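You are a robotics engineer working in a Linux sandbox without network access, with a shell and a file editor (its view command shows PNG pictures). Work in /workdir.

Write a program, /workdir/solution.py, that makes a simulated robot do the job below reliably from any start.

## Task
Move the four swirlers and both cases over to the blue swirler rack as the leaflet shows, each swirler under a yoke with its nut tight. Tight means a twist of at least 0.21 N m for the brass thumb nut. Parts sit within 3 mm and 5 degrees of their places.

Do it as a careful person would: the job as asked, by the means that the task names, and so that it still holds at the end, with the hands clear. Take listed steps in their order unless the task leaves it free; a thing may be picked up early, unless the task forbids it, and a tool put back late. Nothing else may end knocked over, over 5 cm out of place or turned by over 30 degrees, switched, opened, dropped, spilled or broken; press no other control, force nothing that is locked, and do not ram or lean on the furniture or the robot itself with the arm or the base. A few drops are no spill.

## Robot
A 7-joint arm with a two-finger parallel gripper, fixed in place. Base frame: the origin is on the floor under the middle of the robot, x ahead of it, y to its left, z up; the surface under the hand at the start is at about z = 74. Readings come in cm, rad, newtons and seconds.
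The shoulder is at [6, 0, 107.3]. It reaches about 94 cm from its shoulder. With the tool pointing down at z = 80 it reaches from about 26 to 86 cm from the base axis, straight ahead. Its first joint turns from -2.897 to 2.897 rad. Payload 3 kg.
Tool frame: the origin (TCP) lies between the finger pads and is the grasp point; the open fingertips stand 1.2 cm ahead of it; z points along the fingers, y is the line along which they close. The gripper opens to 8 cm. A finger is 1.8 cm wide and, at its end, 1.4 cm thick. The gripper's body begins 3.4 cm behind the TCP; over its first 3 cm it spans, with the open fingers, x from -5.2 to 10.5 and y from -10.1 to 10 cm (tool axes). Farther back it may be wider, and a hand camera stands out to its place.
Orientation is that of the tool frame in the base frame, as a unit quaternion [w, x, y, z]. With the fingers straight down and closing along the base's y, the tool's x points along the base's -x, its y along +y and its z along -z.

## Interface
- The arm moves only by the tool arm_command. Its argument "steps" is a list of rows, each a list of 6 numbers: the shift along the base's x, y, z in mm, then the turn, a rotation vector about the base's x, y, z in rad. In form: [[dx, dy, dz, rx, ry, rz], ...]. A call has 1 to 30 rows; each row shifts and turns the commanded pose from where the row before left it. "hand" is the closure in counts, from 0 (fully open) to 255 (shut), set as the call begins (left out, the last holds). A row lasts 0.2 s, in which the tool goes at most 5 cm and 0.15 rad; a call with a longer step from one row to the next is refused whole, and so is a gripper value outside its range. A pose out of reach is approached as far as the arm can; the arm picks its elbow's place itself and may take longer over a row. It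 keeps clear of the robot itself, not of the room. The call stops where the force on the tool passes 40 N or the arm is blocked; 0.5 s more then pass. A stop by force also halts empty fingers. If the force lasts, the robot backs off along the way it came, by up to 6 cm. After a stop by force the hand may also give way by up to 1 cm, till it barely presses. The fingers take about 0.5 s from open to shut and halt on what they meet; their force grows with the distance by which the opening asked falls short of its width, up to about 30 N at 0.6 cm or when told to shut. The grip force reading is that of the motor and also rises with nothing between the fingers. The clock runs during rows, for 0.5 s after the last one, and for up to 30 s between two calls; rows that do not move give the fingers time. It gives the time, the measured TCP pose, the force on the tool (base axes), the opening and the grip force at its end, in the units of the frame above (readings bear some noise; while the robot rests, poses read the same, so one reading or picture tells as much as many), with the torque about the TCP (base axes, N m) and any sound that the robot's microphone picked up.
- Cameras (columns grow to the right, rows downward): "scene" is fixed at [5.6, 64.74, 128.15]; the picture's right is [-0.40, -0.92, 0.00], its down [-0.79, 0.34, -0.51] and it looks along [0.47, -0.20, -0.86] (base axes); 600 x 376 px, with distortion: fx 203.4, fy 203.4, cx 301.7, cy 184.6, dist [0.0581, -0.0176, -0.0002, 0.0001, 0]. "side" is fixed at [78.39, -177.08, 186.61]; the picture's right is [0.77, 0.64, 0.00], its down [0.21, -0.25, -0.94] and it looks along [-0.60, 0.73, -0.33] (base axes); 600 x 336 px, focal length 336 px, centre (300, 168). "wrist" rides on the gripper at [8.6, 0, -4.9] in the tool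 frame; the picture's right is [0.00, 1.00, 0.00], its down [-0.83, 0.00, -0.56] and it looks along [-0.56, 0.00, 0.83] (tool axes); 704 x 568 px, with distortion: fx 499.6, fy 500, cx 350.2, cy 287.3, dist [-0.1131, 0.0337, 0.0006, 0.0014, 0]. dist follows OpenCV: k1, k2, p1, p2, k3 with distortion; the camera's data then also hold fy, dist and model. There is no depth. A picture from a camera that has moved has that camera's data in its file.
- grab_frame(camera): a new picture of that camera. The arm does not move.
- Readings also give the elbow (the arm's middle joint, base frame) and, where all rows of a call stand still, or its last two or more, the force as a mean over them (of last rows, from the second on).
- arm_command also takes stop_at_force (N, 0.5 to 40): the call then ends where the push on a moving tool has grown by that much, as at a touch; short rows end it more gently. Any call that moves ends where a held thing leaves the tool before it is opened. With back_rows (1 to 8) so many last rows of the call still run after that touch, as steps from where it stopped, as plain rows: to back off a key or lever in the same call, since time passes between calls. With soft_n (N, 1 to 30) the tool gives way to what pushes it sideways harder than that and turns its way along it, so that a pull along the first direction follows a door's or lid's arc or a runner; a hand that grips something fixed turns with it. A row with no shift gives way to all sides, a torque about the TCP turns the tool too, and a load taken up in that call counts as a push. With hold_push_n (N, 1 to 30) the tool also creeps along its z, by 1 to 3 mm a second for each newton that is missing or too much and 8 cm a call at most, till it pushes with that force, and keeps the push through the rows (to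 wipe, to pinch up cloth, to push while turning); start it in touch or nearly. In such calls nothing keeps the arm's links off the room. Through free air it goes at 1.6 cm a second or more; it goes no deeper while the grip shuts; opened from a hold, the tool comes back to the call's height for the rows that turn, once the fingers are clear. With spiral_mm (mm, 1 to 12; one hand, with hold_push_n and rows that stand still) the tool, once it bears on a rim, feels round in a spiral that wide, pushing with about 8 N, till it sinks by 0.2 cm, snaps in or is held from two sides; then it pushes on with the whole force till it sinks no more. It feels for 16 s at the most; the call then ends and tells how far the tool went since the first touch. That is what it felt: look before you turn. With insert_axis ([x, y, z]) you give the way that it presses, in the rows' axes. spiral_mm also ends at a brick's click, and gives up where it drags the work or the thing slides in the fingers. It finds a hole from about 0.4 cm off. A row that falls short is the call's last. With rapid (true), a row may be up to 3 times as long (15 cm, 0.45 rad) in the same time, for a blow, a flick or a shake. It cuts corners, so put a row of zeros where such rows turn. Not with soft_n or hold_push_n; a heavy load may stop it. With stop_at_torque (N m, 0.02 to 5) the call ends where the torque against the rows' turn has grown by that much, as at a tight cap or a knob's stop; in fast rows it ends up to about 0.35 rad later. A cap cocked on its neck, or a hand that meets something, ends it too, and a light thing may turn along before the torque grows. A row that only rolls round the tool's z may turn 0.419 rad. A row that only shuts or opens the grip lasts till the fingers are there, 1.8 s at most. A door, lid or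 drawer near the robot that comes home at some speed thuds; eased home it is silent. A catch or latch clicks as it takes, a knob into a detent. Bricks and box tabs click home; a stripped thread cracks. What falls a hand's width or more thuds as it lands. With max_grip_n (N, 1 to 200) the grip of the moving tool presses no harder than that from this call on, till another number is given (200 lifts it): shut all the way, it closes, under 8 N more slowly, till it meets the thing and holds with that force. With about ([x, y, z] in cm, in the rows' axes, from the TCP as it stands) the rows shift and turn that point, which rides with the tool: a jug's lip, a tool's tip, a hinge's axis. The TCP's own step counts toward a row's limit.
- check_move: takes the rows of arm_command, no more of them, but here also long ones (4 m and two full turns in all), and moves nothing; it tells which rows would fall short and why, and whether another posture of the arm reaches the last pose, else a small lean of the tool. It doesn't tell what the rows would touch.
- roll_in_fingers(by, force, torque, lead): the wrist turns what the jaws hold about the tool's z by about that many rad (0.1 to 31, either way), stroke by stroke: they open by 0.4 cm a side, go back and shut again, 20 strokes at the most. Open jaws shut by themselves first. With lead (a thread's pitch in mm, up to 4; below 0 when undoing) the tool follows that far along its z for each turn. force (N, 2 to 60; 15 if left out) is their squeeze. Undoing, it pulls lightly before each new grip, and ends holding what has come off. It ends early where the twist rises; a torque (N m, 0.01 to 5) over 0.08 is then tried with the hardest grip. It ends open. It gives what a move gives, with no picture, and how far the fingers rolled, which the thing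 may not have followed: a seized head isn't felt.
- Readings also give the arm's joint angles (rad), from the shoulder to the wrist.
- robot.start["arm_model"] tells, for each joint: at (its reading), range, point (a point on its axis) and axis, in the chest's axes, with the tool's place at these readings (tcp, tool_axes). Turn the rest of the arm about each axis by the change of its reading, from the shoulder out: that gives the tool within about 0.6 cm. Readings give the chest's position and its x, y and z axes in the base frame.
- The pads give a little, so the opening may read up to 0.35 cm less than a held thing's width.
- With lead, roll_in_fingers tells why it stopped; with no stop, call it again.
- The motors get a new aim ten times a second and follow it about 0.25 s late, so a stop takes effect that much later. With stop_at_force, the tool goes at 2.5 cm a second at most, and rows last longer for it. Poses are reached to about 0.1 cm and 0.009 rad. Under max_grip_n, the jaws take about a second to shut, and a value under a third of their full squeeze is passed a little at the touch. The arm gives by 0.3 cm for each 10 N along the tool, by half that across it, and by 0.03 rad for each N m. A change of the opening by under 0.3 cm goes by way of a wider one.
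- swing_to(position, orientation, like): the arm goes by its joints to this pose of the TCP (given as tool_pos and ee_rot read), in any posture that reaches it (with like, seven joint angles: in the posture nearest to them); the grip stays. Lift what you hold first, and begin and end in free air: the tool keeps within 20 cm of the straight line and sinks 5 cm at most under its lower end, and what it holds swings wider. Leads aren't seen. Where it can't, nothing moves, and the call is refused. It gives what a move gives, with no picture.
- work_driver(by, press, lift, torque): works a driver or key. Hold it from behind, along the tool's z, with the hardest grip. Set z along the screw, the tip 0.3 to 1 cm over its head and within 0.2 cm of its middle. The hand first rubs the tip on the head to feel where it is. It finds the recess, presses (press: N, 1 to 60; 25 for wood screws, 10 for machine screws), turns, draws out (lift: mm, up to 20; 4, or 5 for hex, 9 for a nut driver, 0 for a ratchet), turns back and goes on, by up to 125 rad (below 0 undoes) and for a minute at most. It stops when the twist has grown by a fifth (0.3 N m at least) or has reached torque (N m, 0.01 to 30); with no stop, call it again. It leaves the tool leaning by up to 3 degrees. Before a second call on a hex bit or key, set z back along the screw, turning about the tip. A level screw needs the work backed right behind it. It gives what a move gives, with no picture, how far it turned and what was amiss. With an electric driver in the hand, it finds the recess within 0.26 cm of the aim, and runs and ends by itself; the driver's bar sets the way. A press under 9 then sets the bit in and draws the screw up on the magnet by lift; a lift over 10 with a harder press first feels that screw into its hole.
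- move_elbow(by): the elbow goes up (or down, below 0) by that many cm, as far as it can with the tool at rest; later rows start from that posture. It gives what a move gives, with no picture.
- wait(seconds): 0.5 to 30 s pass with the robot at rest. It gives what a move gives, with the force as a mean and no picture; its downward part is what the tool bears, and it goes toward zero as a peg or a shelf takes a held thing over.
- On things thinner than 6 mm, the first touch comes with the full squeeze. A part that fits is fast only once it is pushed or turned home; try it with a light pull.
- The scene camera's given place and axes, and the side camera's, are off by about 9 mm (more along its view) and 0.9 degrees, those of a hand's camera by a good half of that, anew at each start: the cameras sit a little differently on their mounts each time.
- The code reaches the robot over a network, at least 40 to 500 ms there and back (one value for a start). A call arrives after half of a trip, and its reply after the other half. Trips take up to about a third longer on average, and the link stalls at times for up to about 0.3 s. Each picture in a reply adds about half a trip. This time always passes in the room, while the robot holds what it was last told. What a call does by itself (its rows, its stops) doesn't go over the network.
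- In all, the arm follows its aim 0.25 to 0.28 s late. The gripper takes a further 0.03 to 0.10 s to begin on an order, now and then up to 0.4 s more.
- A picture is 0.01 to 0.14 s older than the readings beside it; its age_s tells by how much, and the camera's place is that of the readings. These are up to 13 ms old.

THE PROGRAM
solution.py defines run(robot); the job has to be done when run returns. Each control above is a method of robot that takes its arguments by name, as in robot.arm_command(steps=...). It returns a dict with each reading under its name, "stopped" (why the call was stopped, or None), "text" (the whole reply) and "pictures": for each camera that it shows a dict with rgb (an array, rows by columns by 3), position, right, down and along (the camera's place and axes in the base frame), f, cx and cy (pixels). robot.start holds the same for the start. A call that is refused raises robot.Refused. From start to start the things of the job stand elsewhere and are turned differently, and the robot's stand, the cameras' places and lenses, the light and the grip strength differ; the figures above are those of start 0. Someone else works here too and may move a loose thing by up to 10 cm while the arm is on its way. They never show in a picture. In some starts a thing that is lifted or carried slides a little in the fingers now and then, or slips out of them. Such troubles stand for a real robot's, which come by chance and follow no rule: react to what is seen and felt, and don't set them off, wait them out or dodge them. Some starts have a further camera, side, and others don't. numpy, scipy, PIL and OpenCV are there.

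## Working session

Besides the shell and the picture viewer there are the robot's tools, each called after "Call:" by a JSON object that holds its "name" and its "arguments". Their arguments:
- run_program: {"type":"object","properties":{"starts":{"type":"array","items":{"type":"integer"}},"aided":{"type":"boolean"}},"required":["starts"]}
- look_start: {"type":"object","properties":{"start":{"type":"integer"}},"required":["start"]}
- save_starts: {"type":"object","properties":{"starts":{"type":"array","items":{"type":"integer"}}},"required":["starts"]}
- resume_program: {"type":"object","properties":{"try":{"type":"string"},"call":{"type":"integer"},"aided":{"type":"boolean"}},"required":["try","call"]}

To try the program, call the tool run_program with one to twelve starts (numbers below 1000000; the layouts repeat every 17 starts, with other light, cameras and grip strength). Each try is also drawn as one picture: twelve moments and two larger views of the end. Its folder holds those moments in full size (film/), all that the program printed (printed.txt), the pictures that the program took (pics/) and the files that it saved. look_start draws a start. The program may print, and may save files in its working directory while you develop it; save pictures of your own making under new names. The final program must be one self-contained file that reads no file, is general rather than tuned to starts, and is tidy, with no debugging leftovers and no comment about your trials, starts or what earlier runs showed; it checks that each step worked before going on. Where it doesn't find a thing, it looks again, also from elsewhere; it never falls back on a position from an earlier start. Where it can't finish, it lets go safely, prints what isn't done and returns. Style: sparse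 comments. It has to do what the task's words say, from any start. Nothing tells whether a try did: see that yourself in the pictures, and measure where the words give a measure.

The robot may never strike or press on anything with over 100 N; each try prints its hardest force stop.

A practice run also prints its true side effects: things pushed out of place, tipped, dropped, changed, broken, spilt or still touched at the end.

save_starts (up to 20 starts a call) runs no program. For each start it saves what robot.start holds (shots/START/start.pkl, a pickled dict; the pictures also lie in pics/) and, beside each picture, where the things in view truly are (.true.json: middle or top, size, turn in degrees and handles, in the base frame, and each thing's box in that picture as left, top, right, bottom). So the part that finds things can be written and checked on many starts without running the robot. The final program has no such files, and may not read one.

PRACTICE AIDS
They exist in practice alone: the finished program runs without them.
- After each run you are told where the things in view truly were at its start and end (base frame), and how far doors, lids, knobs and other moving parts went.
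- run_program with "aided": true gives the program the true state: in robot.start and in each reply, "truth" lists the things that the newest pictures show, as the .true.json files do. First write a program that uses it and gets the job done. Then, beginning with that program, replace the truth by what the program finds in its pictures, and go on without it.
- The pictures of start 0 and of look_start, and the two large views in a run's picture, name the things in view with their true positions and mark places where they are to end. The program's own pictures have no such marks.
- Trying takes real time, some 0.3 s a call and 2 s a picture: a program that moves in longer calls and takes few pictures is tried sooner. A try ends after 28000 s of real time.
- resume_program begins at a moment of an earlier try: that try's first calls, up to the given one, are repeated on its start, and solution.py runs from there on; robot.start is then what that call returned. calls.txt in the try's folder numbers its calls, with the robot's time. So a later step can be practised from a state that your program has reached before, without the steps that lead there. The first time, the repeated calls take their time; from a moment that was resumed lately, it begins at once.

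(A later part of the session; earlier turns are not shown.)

```bash
cd /workdir; ls; cat build.sh; wc -l src/*.py tmp/dev.py; cat src/a_base.py
```

```text
__pycache__
build.sh
pics
runs
shots
solution.py
src
start0
tmp
#!/bin/bash
cd /workdir
if [ "$1" = final ]; then cat src/[a-z]_*.py | grep -v '^ *dev(' > solution.py; else cat src/[a-z]_*.py $1 tmp/dev.py > solution.py; fi
python3 -m py_compile solution.py && wc -l solution.py
  327 src/a_base.py
  247 src/b_parts.py
  110 src/c_arm.py
  135 src/d_scene.py
  267 src/e_plan.py
  346 src/f_job.py
   46 tmp/dev.py
 1478 total
"""Loads the swirler rack: swirlers, yokes, nuts, cases. Lengths are in cm, poses are 4x4 matrices."""
import itertools
from functools import cached_property

import cv2
import numpy as np
from scipy.optimize import least_squares
from scipy.sparse.csgraph import dijkstra
from scipy.spatial.transform import Rotation

TABLE_Z = 74.0
SHOULDER = np.array([6.0, 0.0, 107.3])
CAMERA = np.array([8.6, 0.0, -4.9])

# The rack's frame lies on the table: x runs from the red pocket to the white one, y to the studs.
SEATS = (10.2, 3.4, -3.4, -10.2)
POCKETS = {"pin case": -17.2, "target case": 17.2}
POST_Y, PLATE_Z, POST_Z, YOKE_Z, THREAD_Z, STUD_Z = 5.2, 1.5, 4.5, 5.5, 6.2, 6.9
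DOTS = np.array([[x, side * POST_Y + 0.3 * (-1) ** i, 2.75] for side in (-1, 1)
                 for i, x in enumerate((-12.4, -7.6, -6.0, -0.8, 1.0, 6.8, 12.4))])


class Trouble(Exception):
    """A step did not work."""


# ---------------------------------------------------------------- geometry

def pose(at=(0, 0, 0), turn=(0, 0, 0)):
    T = np.eye(4)
    T[:3, :3] = Rotation.from_rotvec(np.array(turn, float)).as_matrix()
    T[:3, 3] = at
    return T


def level(x=0.0, y=0.0, z=0.0, yaw=0.0):
    return pose((x, y, z), (0, 0, yaw))


UP = np.array([0.0, 0.0, 1.0])
DOWN = pose(turn=(0, np.pi, 0))
inv = np.linalg.inv
norm = np.linalg.norm


def apply(T, points):
    return np.asarray(points, float) @ T[:3, :3].T + T[:3, 3]


def nudged(T, shift=(0, 0, 0), turn=(0, 0, 0)):
    """T shifted, and turned about its own origin, in the base's axes."""
    N = pose(turn=turn) @ T
    N[:3, 3] = T[:3, 3] + shift
    return N


def turn_between(A, B):
    return Rotation.from_matrix(B[:3, :3] @ A[:3, :3].T).as_rotvec()


def apart(A, B):
    return norm(A[:2, 3] - B[:2, 3])


def wrap(angle, period=2 * np.pi):
    return (angle + period / 2) % period - period / 2


def yaw_of(T):
    return np.arctan2(T[1, 0] - T[0, 1], T[0, 0] + T[1, 1])


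def tilt_of(T):
    return np.arccos(np.clip(T[2, 2], -1, 1))


def bearing(point):
    return np.arctan2(point[1] - SHOULDER[1], point[0] - SHOULDER[0])


def span(low, high, step):
    return np.linspace(low, high, int(np.ceil((high - low) / step - 1e-6)) + 1)


def lattice(*axes):
    return np.stack(np.meshgrid(*axes, indexing="ij"), -1).reshape(-1, len(axes)).astype(float)


def unit(vectors):
    return vectors / (norm(vectors, axis=-1, keepdims=True) + 1e-9)


def square(half, step):
    return lattice(span(-half, half, step), span(-half, half, step), [0])


def finger(opening, side):
    """Points of one finger in the tool's frame."""
    x, share, z = lattice(span(-0.9, 0.9, 0.6), (0, 0.5, 1), span(-3.4, 1.2, 0.5)).T
    inner, outer = (np.interp(z, (-2.8, -0.7, 1.2), ys) for ys in ((1, 0, 0), (2.7, 1.55, 1.4)))
    return np.c_[x, side * (opening / 2 + inner + share * (outer - inner)), z]


# ---------------------------------------------------------------- pictures

def sample(image, uv):
    flat = np.asarray(uv, np.float32).reshape(-1, 2)
    rows = np.resize(flat, (len(flat) // 1024 + 1, 1024, 2))
    out = cv2.remap(image, rows, None, cv2.INTER_LINEAR, borderMode=cv2.BORDER_CONSTANT)
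    return out.reshape(-1, *image.shape[2:])[:len(flat)].reshape(*np.shape(uv)[:-1], *image.shape[2:])


class Shot:
    """A picture with its camera; mount corrects the camera's given place."""

    def __init__(self, data, mount=np.eye(4), tool=None, opening=8.0):
        self.rgb = np.asarray(data["rgb"], np.float32)
        self.given = pose(data["position"])
        axes = np.array([data["right"], data["down"], data["along"]], float).T
        self.given[:3, :3] = Rotation.from_matrix(axes).as_matrix()
        self.T = self.given @ mount
        self.focal = np.array([data["f"], data.get("fy", data["f"])], float)
        self.centre = np.array([data["cx"], data["cy"]], float)
        self.dist = np.array(data.get("dist", np.zeros(5)), float)
        self.tool, self.opening = tool, opening

    def project(self, points, T=None):
        T = self.T if T is None else T
        q = (np.asarray(points) - T[:3, 3]) @ T[:3, :3]
        depth = np.maximum(q[..., 2], 0.5)
        x, y = q[..., 0] / depth, q[..., 1] / depth
        k1, k2, p1, p2, k3 = self.dist
        r = np.minimum(x * x + y * y, 3.0)
        gain = 1 + r * (k1 + r * (k2 + r * k3)) + 2 * (p1 * y + p2 * x)
        return np.stack([x * gain + p2 * r, y * gain + p1 * r], -1) * self.focal + self.centre

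    def on_plane(self, uv, z):
        flat = (np.reshape(uv, (-1, 1, 2)) - self.centre) / self.focal
        flat = cv2.undistortPoints(flat, np.eye(3), self.dist).reshape(-1, 2)
        rays = np.c_[flat, np.ones(len(flat))] @ self.T[:3, :3].T
        return self.T[:3, 3] + rays * (z - self.T[2, 3]) / np.minimum(rays[:, 2:], -0.05)

    def outline(self, points):
        mask = np.zeros(self.rgb.shape[:2], np.uint8)
        uv = np.clip(self.project(points), -5000, 5000).astype(np.int32)
        return cv2.fillConvexPoly(mask, cv2.convexHull(uv), 1)

    @cached_property
    def blue(self):
        red, green, blue = cv2.split(cv2.GaussianBlur(self.rgb, (0, 0), 0.7))
        return np.clip(((blue - np.maximum(red, green)) / (blue + 10) - 0.2) / 0.25, 0, 1)

    @cached_property
    def dots(self):
        """Middles of the small light spots that have blue all round them."""
        red = cv2.GaussianBlur(self.rgb[..., 0], (0, 0), 0.7)
        ground = cv2.morphologyEx(red, cv2.MORPH_OPEN, np.ones((27, 27), np.uint8))
        _, labels, stats, _ = cv2.connectedComponentsWithStats((red > 1.4 * ground + 28).astype(np.uint8))
        found = []
        for i, (x, y, w, h, area) in enumerate(stats):
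            inside = 5 <= x <= red.shape[1] - w - 5 and 5 <= y <= red.shape[0] - h - 5
            if not (inside and 8 <= area <= 700 and area > 0.55 * w * h and max(w, h) < 2.3 * min(w, h)):
                continue
            box = np.s_[y - 5:y + h + 5, x - 5:x + w + 5]
            away = cv2.distanceTransform((labels[box] != i).astype(np.uint8), cv2.DIST_L2, 3)
            rim = (away > 2.5) & (away < 4.5)
            if np.mean(self.blue[box][rim] > 0.15) > 0.95:
                weight = np.clip(red[box] - np.median(red[box][rim]) - 5, 0, None) * (away <= 2.5) + 1e-9
                rows, columns = np.mgrid[box]
                found.append([np.average(columns, weights=weight), np.average(rows, weights=weight)])
        return np.reshape(found, (-1, 2))

    @cached_property
    def free(self):
        """1 where the fingers don't block the view."""
        mask = np.pad(np.ones(np.subtract(self.rgb.shape[:2], 8), np.uint8), 4)
        for side in (-1, 1):
            covered = self.outline(apply(self.tool, finger(self.opening, side)))
            mask[cv2.dilate(covered, np.ones((9, 9), np.uint8)) > 0] = 0
        return mask

    @cached_property
    def slopes(self):
        smooth = cv2.GaussianBlur(self.rgb, (0, 0), 0.9)
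        return cv2.Scharr(smooth, -1, 1, 0) / 32, cv2.Scharr(smooth, -1, 0, 1) / 32

    @cached_property
    def faint(self):
        """The least slope that counts as an edge."""
        return 0.8 + 2.2 * np.percentile(norm(self.slopes[0][::3, ::3], axis=2), 40)

    @cached_property
    def edge_gaps(self):
        """For each of eight directions, every pixel's distance from an edge that faces that way."""
        dx, dy = self.slopes
        edges = cv2.Canny((50 * dx).astype(np.int16), (50 * dy).astype(np.int16),
                          30 * self.faint, 60 * self.faint, L2gradient=True) > 0
        facing = np.arctan2(2 * (dx * dy).sum(2), (dx * dx - dy * dy).sum(2)) / 2
        others = [~edges | (abs(wrap(facing - k * np.pi / 8, np.pi)) > 0.4) for k in range(8)]
        return np.array([cv2.distanceTransform(mask.astype(np.uint8), cv2.DIST_L2, 3) for mask in others])

    def across(self, points, tangents):
        """Pixels of edge points and the directions across the edges there."""
        uv = self.project(points)
        along = self.project(points + 0.01 * tangents) - uv
        return uv, unit(along[:, ::-1] * [1, -1])

    def find_edges(self, uv, normals, reach):
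        """How far along each normal the likeliest edge lies, and how sure it is."""
        steps = np.arange(-np.ceil(reach) - 0.5, np.ceil(reach) + 0.6, 0.5)
        dx, dy = (sample(slope, uv[:, None] + steps[:, None] * normals[:, None]) for slope in self.slopes)
        nx, ny = normals.T[:, :, None, None]
        slope, askew = norm(dx * nx + dy * ny, axis=2), norm(dx * ny - dy * nx, axis=2)[:, 1:-1]
        before, here, after = slope[:, :-2], slope[:, 1:-1], slope[:, 2:]
        peak = (here > before) & (here >= after) & (here > self.faint) & (askew < 0.6 * here)
        sure = peak * here / (here + 2 * self.faint)
        offset = steps[1:-1] + 0.25 * (after - before) / np.maximum(2 * here - before - after, 1e-6) * peak
        best = np.arange(len(uv)), (sure * np.exp(-(offset / reach) ** 2)).argmax(1)
        return offset[best], sure[best]

    def colours(self, table):
        """For each kind of part, 1 where the picture has its colour; table is the table's colour."""
        red, green, blue = cv2.split((cv2.GaussianBlur(self.rgb, (0, 0), 1.2) + 1) / np.float32(table))
        grey = (blue > 1.035 * red) & (blue < 1.45 * red) & (green < 1.17 * red) & (green > 0.9 * red)
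        masks = {"swirler": grey & (red < 1.1) | (red < 0.55) & (abs(blue - red) < 0.25 * red),
                 "yoke": grey & (red < 0.58),
                 "nut": (blue < 0.76 * green) & (green > 0.6 * red) & (green < 1.15 * red),
                 "pin case": (green < 0.58 * red) & (blue > 0.72 * green) & (blue < 0.7 * red),
                 "target case": grey & (red > 0.6) | (self.rgb.min(2) > 245),
                 "pot": (red < 0.45) & (abs(blue - red) < 0.25 * red),
                 "table": (abs(blue / red - 0.94) < 0.1) & (abs(green / red - 0.98) < 0.05) & (red > 0.5)}
        return {kind: np.float32(mask) for kind, mask in masks.items()}


# ---------------------------------------------------------------- the rack

def rack_guesses(shot):
    """(score, place) for the blue patches of the rack's size within reach."""
    axis = np.arange(-100.0, 101.0)
    cells = lattice(axis, axis, [TABLE_Z + 2])
    plan = sample(shot.blue, shot.project(cells)).reshape(len(axis), -1)
    x, y = np.mgrid[-26:27, -26:27]
    score = np.zeros_like(plan)
    for yaw in np.arange(0, np.pi, np.pi / 24):
        c, s = np.cos(yaw), np.sin(yaw)
        out = np.maximum(abs(c * x + s * y) - 20.5, abs(c * y - s * x) - 6.4)
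        body, around = out < 0, (out > 1) & (out < 5)
        score = np.maximum(score, cv2.filter2D(plan, -1, body / body.sum() - 2 * around / around.sum()))
    score = score.ravel() * (norm(cells[:, :2] - SHOULDER[:2], axis=1) < 85)
    guesses = []
    while score.max() > 0.12 and len(guesses) < 2:
        place = cells[score.argmax()]
        guesses.append((score.max(), place))
        score[norm(cells - place, axis=1) < 25] = 0
    return guesses


def pair_dots(shot, rack, within):
    """Those of the rack's dots that the shot shows near their places, with their pixels."""
    if not len(shot.dots):
        return DOTS[:0], shot.dots
    seen = shot.on_plane(shot.dots, rack[2, 3] + DOTS[0, 2])
    gaps = norm(apply(rack, DOTS)[:, None] - seen, axis=2)
    near = gaps.min(1) < within
    return DOTS[near], shot.dots[gaps.argmin(1)[near]]


def lay_over(model, seen, z):
    """The level pose that best takes the model's points to the seen ones."""
    a, b = model[:, :2] @ [1, 1j], seen[:, :2] @ [1, 1j]
    yaw = np.angle(np.vdot(a - a.mean(), b - b.mean()))
    at = b.mean() - a.mean() * np.exp(1j * yaw)
    return level(at.real, at.imag, z, yaw)


def fit_rack(shot, rack, steps):
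    """The rack's pose from its dots, paired ever more closely, and the number of them."""
    for within in steps:
        model, uv = pair_dots(shot, rack, within)
        if len(model) < 3:
            return rack, 0
        rack = lay_over(model, shot.on_plane(uv, rack[2, 3] + DOTS[0, 2]), rack[2, 3])
    return rack, len(model)


def match_rack(shot, z, within):
    """The rack's pose from its pattern of dots, wherever it is in the shot, or None."""
    if len(shot.dots) < 8:
        return None
    seen = shot.on_plane(shot.dots, z + DOTS[0, 2])
    lengths = norm(seen[:, None] - seen, axis=2)
    tries = []
    for pair in itertools.combinations(DOTS, 2):
        length = norm(pair[0] - pair[1])
        for ends in np.argwhere(abs(lengths - length) < within) if 10 < length < 16 else ():
            rack = lay_over(np.array(pair), seen[ends], z)
            gaps = norm(apply(rack, DOTS)[:, None] - seen, axis=2).min(1)
            if apply(inv(rack), SHOULDER)[1] < 0:
                tries.append((np.minimum(gaps, 1.5 * within).sum(), rack))
    if not tries:
        return None
    rack, count = fit_rack(shot, min(tries, key=lambda t: t[0])[1], (1.5 * within, within))
    return rack if count >= 8 else None


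def calibrate(shots, rack):
    """The hand camera's error on its mount and the rack's pose, from the dots in several views."""
    owns = [match_rack(shot, rack[2, 3], 0.6) for shot in shots]
    pairs = [pair_dots(shot, own, 0.6) if own is not None and apart(own, rack) < 3 else pair_dots(shot, rack, 0)
             for shot, own in zip(shots, owns)]

    def misses(x):
        mount, T, jitter = pose(x[:3], x[3:6]), level(*x[6:10]), x[10:].reshape(-1, 2, 3)
        pixels = [shot.project(apply(T, model), shot.given @ mount @ pose(0.01 * shift, 0.0003 * turn)) - uv
                  for shot, (model, uv), (shift, turn) in zip(shots, pairs, jitter)]
        return np.r_[x[:3] / 0.5, x[3:6] / 0.01, x[10:], np.concatenate(pixels).ravel() / 0.1]

    x = np.r_[np.zeros(6), rack[:3, 3], yaw_of(rack), np.zeros(6 * len(shots))]
    for within in (0.3, 0.1, 0.1):
        x = least_squares(misses, x, loss="soft_l1", f_scale=3, x_scale="jac", max_nfev=25).x
        mount, rack = pose(x[:3], x[3:6]), level(*x[6:10])
        for shot in shots:
            shot.T = shot.given @ mount
        pairs = [pair_dots(shot, rack, within) for shot in shots]
    if sum(len(uv) >= 6 for _, uv in pairs) < 5 or np.median(abs(misses(x))) > 3:
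        raise Trouble("the hand camera could not be calibrated on the rack")
    return mount, rack
```

```bash
cd /workdir; cat src/b_parts.py; cat src/c_arm.py
```

```text
# ---------------------------------------------------------------- shapes

def block(half_x, half_y, foot, top, x=0.0, y=0.0):
    return x, y, half_x, half_y, 0.0, foot, top


def disc(radius, foot, top, x=0.0, y=0.0):
    return x, y, 0.0, 0.0, radius, foot, top


def beyond(a, b):
    return np.hypot(np.maximum(a, 0), np.maximum(b, 0)) + np.minimum(np.maximum(a, b), 0)


def rim(x, y, half_x, half_y, radius, z, step):
    """Points round a level outline, and their outward normals."""
    if radius:
        normals = np.exp(1j * span(0, 2 * np.pi, min(step / radius, 0.4))[1:])
        points = radius * normals
    else:
        sides = [(1j ** k, out + 1j * t) for k, (out, half) in enumerate([(half_x, half_y), (half_y, half_x)] * 2)
                 for t in span(0.2 - half, half - 0.2, step)]
        normals, points = np.array([(normal, normal * point) for normal, point in sides]).T
    return (np.c_[x + points.real, y + points.imag, np.full(len(points), z)],
            np.c_[normals.real, normals.imag, np.zeros(len(points))])


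class Shape:
    """Upright blocks and discs, less some holes; marks are outlines drawn on it."""

    def __init__(self, solids, holes=(), marks=(), step=0.3):
        self.prisms, self.count = np.array([*solids, *holes], np.float32), len(solids)
        self.marks, self.step = marks, step
        x, y, half_x, half_y, radius, foot, top = np.array(solids).T
        self.low = np.array([(x - half_x - radius).min(), (y - half_y - radius).min(), foot.min()])
        self.high = np.array([(x + half_x + radius).max(), (y + half_y + radius).max(), top.max()])
        self.middle = (self.low + self.high) / 2

    def distance(self, points, within=np.inf):
        """Signed distance from the surface; above within it is only a lower bound."""
        gaps = np.maximum(self.low - points, points - self.high).max(-1)
        near = gaps < within
        px, py, pz = np.float32(points[near].T[..., None])
        x, y, half_x, half_y, radius, foot, top = self.prisms.T
        each = beyond(beyond(abs(px - x) - half_x, abs(py - y) - half_y) - radius, np.maximum(foot - pz, pz - top))
        gaps[near] = np.maximum(each[:, :self.count].min(1), -each[:, self.count:].min(1, initial=np.inf))
        return gaps

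    @cached_property
    def inside(self):
        points = lattice(*(span(low + 0.2, high - 0.2, 2 * self.step) for low, high in zip(self.low, self.high)))
        return points[self.distance(points) < -0.15]

    @cached_property
    def stencils(self):
        """Filters that answer to the shape's plan, turned in steps, on a half-centimetre grid."""
        axis = np.arange(-9, 9.1, 0.5)
        cells = lattice(axis, axis, [0.4 * self.high[2]]).reshape(len(axis), -1, 3)
        plans = [self.distance(apply(level(yaw=yaw), cells)) for yaw in np.arange(0, np.pi, np.pi / 18)]
        masks = [(plan < 0.1, (plan > 0.7) & (plan < 2.2)) for plan in plans]
        return [body / body.sum() - around / around.sum() for body, around in masks]

    @cached_property
    def creases(self):
        """Rows of point, tangent and outward direction along the sharp edges and marks."""
        rows = []
        for *plan, foot, top in self.prisms:
            for z in (foot, top):
                points, normals = rim(*plan, z, self.step)
                ways = np.array([a * normals + b * UP for a in (-1, 1) for b in (-1, 1)])
                solid = self.distance(points + 0.02 * ways) < 0
                outward = -(ways * solid[..., None]).sum(0)
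                rows += list(np.stack([points, np.cross(UP, normals), outward], 1)[solid.sum(0) % 2 == 1])
            x, y, half_x, half_y, radius = plan
            for a, b, z in () if radius else lattice((-1, 1), (-1, 1), span(foot, top, self.step)[1:-1]):
                rows.append([(x + a * half_x, y + b * half_y, z), UP, (a, b, 0)])
        for *plan, _, top in self.marks:
            rows += [[point, np.cross(UP, normal), UP] for point, normal in zip(*rim(*plan, top, self.step))]
        return np.array(rows)

    def edges(self, eye):
        """Points and tangents of the edges that can be seen from eye."""
        rows = [self.creases]
        for x, y, _, _, radius, foot, top in self.prisms[:self.count]:
            toward = complex(eye[0] - x, eye[1] - y)
            for side in (-1, 1) if 0 < radius < 0.7 * abs(toward) else ():
                out = np.exp(1j * (np.angle(toward) + side * np.arccos(radius / abs(toward))))
                rows.append([[(x + radius * out.real, y + radius * out.imag, z), UP, (out.real, out.imag, 0)]
                             for z in span(foot + 0.15, top - 0.15, self.step)])
        points, tangents, outward = np.concatenate(rows).transpose(1, 0, 2)
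        seen = ~self.hides(points + 0.015 * outward, eye)
        return points[seen], tangents[seen]

    def hides(self, points, eye, depth=0.0):
        way = points + np.geomspace(0.05, 12, 22)[:, None, None] * unit(eye - points)
        return (self.distance(way, 0) < -depth).any(0)


CASE = [block(3.4, 2.1, 0, 3), block(3.46, 2.16, 2.65, 3.75)]
SHAPES = {
    "swirler": Shape([disc(2.4, 0, 2.8), disc(1.28, 1, 6.17)], [disc(0.84, -1, 6.171)], [disc(2.12, 2.8, 2.8)]),
    "yoke": Shape([disc(1.9, 0, 1), block(POST_Y, 0.63, 0, 1), disc(1, 0, 1, -POST_Y), disc(1, 0, 1, POST_Y)],
                  [disc(radius, -0.001, 1.001, x) for radius, x in ((1.42, 0), (0.54, -POST_Y), (0.54, POST_Y))]),
    "nut": Shape([disc(1.355, 0.53, 1.6), disc(0.8, 0, 1)], [disc(0.46, -0.001, 1.601)], step=0.15),
    "pin case": Shape(CASE, marks=[block(0.68, 1.85, 3.8, 3.8)]),
    "target case": Shape(CASE, marks=[block(0.68, 1.85, 3.8, 3.8)]),
}
RACK = Shape([block(20.5, 6.4, 0, PLATE_Z)] + [block(13.3, 1, 0, 2.7, 0, y) for y in (-POST_Y, POST_Y)]
             + [block(2.68, 3.98, 0, 2.5, x) for x in POCKETS.values()]
             + [prism for x in SEATS for prism in (disc(2.9, 0, 2.5, x), disc(0.8, 0, POST_Z, x, -POST_Y),
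                                                   disc(0.8, 0, POST_Z, x, POST_Y), disc(0.4, 0, 6, x, -POST_Y),
                                                   disc(0.4, 0, STUD_Z, x, POST_Y))],
             [block(2.28, 3.58, PLATE_Z, 2.6, x) for x in POCKETS.values()] + [disc(2.5, PLATE_Z, 2.6, x) for x in SEATS])
# The riser under the leaflet and the wall behind it, in the rack's frame.
BACKDROP = Shape([block(22.3, 10, 0, 4.15, 0, 20.2), block(100, 5, 0, 100, 0, 34.8)])
LEAFLET = Shape([block(21, 14.85, -0.2, 0, 0, 14.85)], marks=[block(20, 13.85, 0, 0, 0, 14.85)], step=0.8)
LEAFLET_ROOM = Shape([block(21.1, 15, -1.2, 0.1, 0, 14.85)])
POT_FOOT, POT = Shape([disc(4, 0, 1)]), Shape([disc(5, 0, 10.5)])
PEDESTAL = Shape([disc(12.5, 0, 125, SHOULDER[0])])

COUNTS = {"swirler": 4, "yoke": 4, "nut": 4, "pin case": 1, "target case": 1}
ROUND = ("swirler", "nut")
QUARTER = np.pi / 2
FALLS = {"swirler": [(0, QUARTER, 0), (0, 1.89, 0)], "yoke": [], "nut": [(0, QUARTER, 0), (0, np.pi, 0)],
         **dict.fromkeys(POCKETS, [(QUARTER, 0, 0), (0, QUARTER, 0), (0, np.pi, 0)])}


def resting(shape, turn):
    """The pose of a shape that lies, so turned, with its middle over the origin."""
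    T = pose(turn=turn)
    return nudged(T, [*-apply(T, shape.middle)[:2], -apply(T, shape.creases[:, 0])[:, 2].min()])


class Body:
    def __init__(self, shape, T, kind=None, score=0.0):
        self.shape, self.T, self.kind, self.score = shape, T, kind, score
        self.placed = False

    @property
    def points(self):
        return apply(self.T, self.shape.creases[:, 0])

    @property
    def middle(self):
        return apply(self.T, self.shape.middle)

    def distance(self, points, within=np.inf):
        return self.shape.distance(apply(inv(self.T), points), within)


# ---------------------------------------------------------------- finding parts

ON_TABLE = np.array([1.0, 1.0, 0, 0, 0, 0.2])


def in_view(shot, points, others):
    seen = sample(shot.free, shot.project(points)) > 0
    for body in others:
        into = inv(body.T)
        seen[seen] = ~body.shape.hides(apply(into, points[seen]), apply(into, shot.T[:3, 3]), 0.05)
    return seen


def edges_in(shot, shape, T):
    points, tangents = shape.edges(apply(inv(T), shot.T[:3, 3]))
    return apply(T, points), tangents @ T[:3, :3].T


def pixels_per_cm(shot, T):
    return shot.focal[0] / max(apply(inv(shot.T), T[:3, 3])[2], 5)


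def search(shot, shape, poses, shifts, slack=0.3):
    """The one of the poses, shifted by one of the shifts, whose edges lie nearest to the picture's."""
    best = (np.inf, poses[0])
    height, width = shot.free.shape
    for T in poses:
        points, tangents = (rows[::2] for rows in edges_in(shot, shape, T))
        if not len(points):
            continue
        nx, ny = shot.across(points, tangents)[1].T
        facing = np.round(np.arctan2(ny, nx) * 8 / np.pi).astype(int) % 8
        u, v = np.clip(shot.project(points + shifts[:, None]).round(), 0, (width - 1, height - 1)).astype(int).T
        gaps = shot.edge_gaps[facing[:, None], v, u] / (slack * pixels_per_cm(shot, T))
        costs = np.where(shot.free[v, u], np.minimum(gaps, 1), 0.7).mean(0)
        if costs.min() < best[0]:
            best = costs.min(), nudged(T, shifts[costs.argmin()])
    return best


def fit(shots, shape, T, spread, frame=None, others=(), reach=0.3, start=None):
    """T moved onto the pictures' edges; spread tells how freely it may shift and turn in frame."""
    frame = pose(T[:3, 3]) if frame is None else frame
    own, x = inv(frame) @ T, np.zeros(6)
    if start is not None:
        T, change = start, inv(frame) @ start @ inv(own)
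        x = np.r_[change[:3, 3], turn_between(np.eye(4), change)] / spread
    for share in (1, 0.7, 0.45, 0.3, 0.2):
        rows = []
        for shot in shots:
            points, tangents = edges_in(shot, shape, T)
            seen = in_view(shot, points, others)
            if seen.sum() < 12:
                continue
            uv, normals = shot.across(points[seen], tangents[seen])
            within = max(share * reach * pixels_per_cm(shot, T), 2)
            moved = [shot.project(apply(frame @ pose(d[:3], d[3:]) @ inv(frame), points[seen])) for d in 1e-4 * np.eye(6)]
            slopes = ((moved - uv) * normals).sum(2).T * 1e4 * spread
            offsets, sure = shot.find_edges(uv, normals, within)
            rows.append(np.c_[slopes, offsets + slopes @ x, sure, np.full(len(uv), within)])
        if not rows:
            break
        rows = np.concatenate(rows)
        slopes, (offsets, sure, within) = rows[:, :6], rows[:, 6:].T
        for _ in range(4):
            weights = 0.5 * sure / (1 + ((offsets - slopes @ x) / (0.4 * within)) ** 2)
            x = np.linalg.solve(slopes.T * weights @ slopes + np.eye(6), slopes.T * weights @ offsets)
        T = frame @ pose(*(x * spread).reshape(2, 3)) @ own
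    return T


def likeness(shot, colour, shape, T, others=()):
    """How well the picture shows the shape at T, and the share of it that is in view, both from 0 to 1."""
    points, tangents = edges_in(shot, shape, T)
    seen, inside = in_view(shot, points, others), apply(T, shape.inside)
    inside = inside[in_view(shot, inside, others)]
    if seen.sum() < 12 or not len(inside):
        return 0.0, 0.0
    within = max(0.06 * pixels_per_cm(shot, T), 1.3)
    offsets, sure = shot.find_edges(*shot.across(points[seen], tangents[seen]), within)
    coloured = min(sample(colour, shot.project(inside)).mean() / 0.6, 1)
    return np.mean((sure > 0) & (abs(offsets) < within)) * coloured, seen.mean()


def spots(shot, colour, shape, frame, half):
    """(score, point) on the plane of frame, within half of its origin, for colour patches of the shape's size."""
    xs, ys = (np.arange(-h, h + 0.1, 0.5) for h in half)
    cells = apply(frame, lattice(xs, ys, [0]))
    plan = sample(colour, shot.project(cells + shape.middle)).reshape(len(xs), -1)
    score = np.max([cv2.filter2D(plan, -1, stencil) for stencil in shape.stencils], axis=0).ravel()
    found = []
    while score.max() > 0.25 and len(found) < 8:
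        found.append((score.max(), cells[score.argmax()]))
        score[norm(cells - found[-1][1], axis=1) < 4] = 0
    return found


# ---------------------------------------------------------------- the arm

GIVE = np.array([0.015, 0.015, 0.03])


def tool_pose(at, yaw, lean=(0, 0)):
    """Fingers down and the hand camera looking toward yaw, then leant about the hand's own x and y."""
    return level(*at, yaw) @ pose(turn=(*lean, 0)) @ DOWN


def to_polar(T):
    """Radius, bearing, height, roll and lean of a tool pose; the roll is within the wrist's range."""
    upright = T @ DOWN
    yaw, around = yaw_of(upright), bearing(T[:3, 3])
    lean = Rotation.from_matrix((level(yaw=-yaw) @ upright)[:3, :3]).as_rotvec()
    return np.array([norm(T[:2, 3] - SHOULDER[:2]), around, T[2, 3], wrap(yaw - around - 0.78) + 0.78, *lean[:2]])


def from_polar(radius, around, z, roll, *lean):
    return tool_pose((SHOULDER[0] + radius * np.cos(around), radius * np.sin(around), z), around + roll, lean)


def between(A, B, shares, arc=False):
    a, b = to_polar(A), to_polar(B)
    poses = [from_polar(*(a + share * (b - a))) for share in shares]
    for T, share in zip(() if arc else poses, shares):
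        T[:3, 3] = A[:3, 3] + share * (B[:3, 3] - A[:3, 3])
    return poses


def rows_through(poses):
    return [np.r_[10 * (B[:3, 3] - A[:3, 3]), turn_between(A, B)].round(5).tolist()
            for A, B in zip(poses, poses[1:])]


def closure(width):
    return int(np.clip(round(255 * (1 - width / 8)), 0, 255))


class Arm:
    """Moves the tool and keeps track of its commanded pose, the aim."""

    def __init__(self, robot):
        self.robot, self.reading = robot, robot.start
        self.aim = self.tool

    @property
    def tool(self):
        w, x, y, z = self.reading["ee_rot"]
        return pose(self.reading["tool_pos"], Rotation.from_quat([x, y, z, w]).as_rotvec())

    @property
    def opening(self):
        return self.reading["opening"]

    @property
    def force(self):
        return np.array(self.reading["contact_force"])

    def follow(self, poses, **options):
        """Runs one row for each pose; returns why it was stopped, or None."""
        for i in range(0, len(poses), 30):
            way = [self.aim] + poses[i:i + 30]
            self.reading = self.robot.arm_command(steps=rows_through(way), **options)
            self.aim, stopped = way[-1], self.reading["stopped"]
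            if stopped:
                self.aim = self.tool
                if "row's line" in stopped:
                    line = [T for A, B in zip(way, way[1:]) for T in between(A, B, span(0, 1, 0.05))]
                    self.aim = min(line, key=lambda T: norm(T[:3, 3] - self.reading["tool_pos"]))
                return stopped
            if "hold_push_n" in options:
                self.aim = nudged(self.tool, -GIVE * self.force)
        return None

    def move(self, *goals, speed=22.0, arc=False, **options):
        """Goes through the goals, easing in and out of each."""
        poses = [self.aim]
        for goal in goals:
            fine = np.array(rows_through(between(poses[-1], goal, span(0, 1, 0.1), arc)))
            rows = max(norm(fine[:, :3], axis=1).max() / (0.2 * speed), norm(fine[:, 3:], axis=1).max() / 0.014)
            steps = [0.5] + [1.0] * int(np.ceil(max(rows - 1.2, 0))) + [0.55, 0.15]
            poses += between(poses[-1], goal, np.cumsum(steps) / sum(steps), arc)
        return self.follow(poses[1:], **options)

    def creep(self, goal, step=0.2, **options):
        rows = max(2, int(np.ceil(norm(goal[:3, 3] - self.aim[:3, 3]) / step)),
                   int(np.ceil(norm(turn_between(self.aim, goal)) / 0.05)))
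        stopped = self.follow(between(self.aim, goal, np.arange(1, rows + 1) / rows), **options)
        if not stopped and norm(self.force) < 2.5:
            drift = (self.tool - self.aim)[:3, 3]
            self.aim = nudged(self.aim, drift * (0.15 if norm(drift) < 0.25 else 0.8))
        return stopped

    def grip(self, width):
        self.follow([self.aim], hand=closure(width))

    def press(self, **options):
        self.follow([self.aim] * 6, hold_push_n=6, insert_axis=[0, 0, -1], **options)

    def reaches(self, *goals):
        poses = [self.aim]
        for goal in goals:
            poses += between(poses[-1], goal, span(0, 1, 1 / min(4, 30 // len(goals)))[1:])
        try:
            return "fall short" not in self.robot.check_move(steps=rows_through(poses))["text"]
        except self.robot.Refused:
            return False
```

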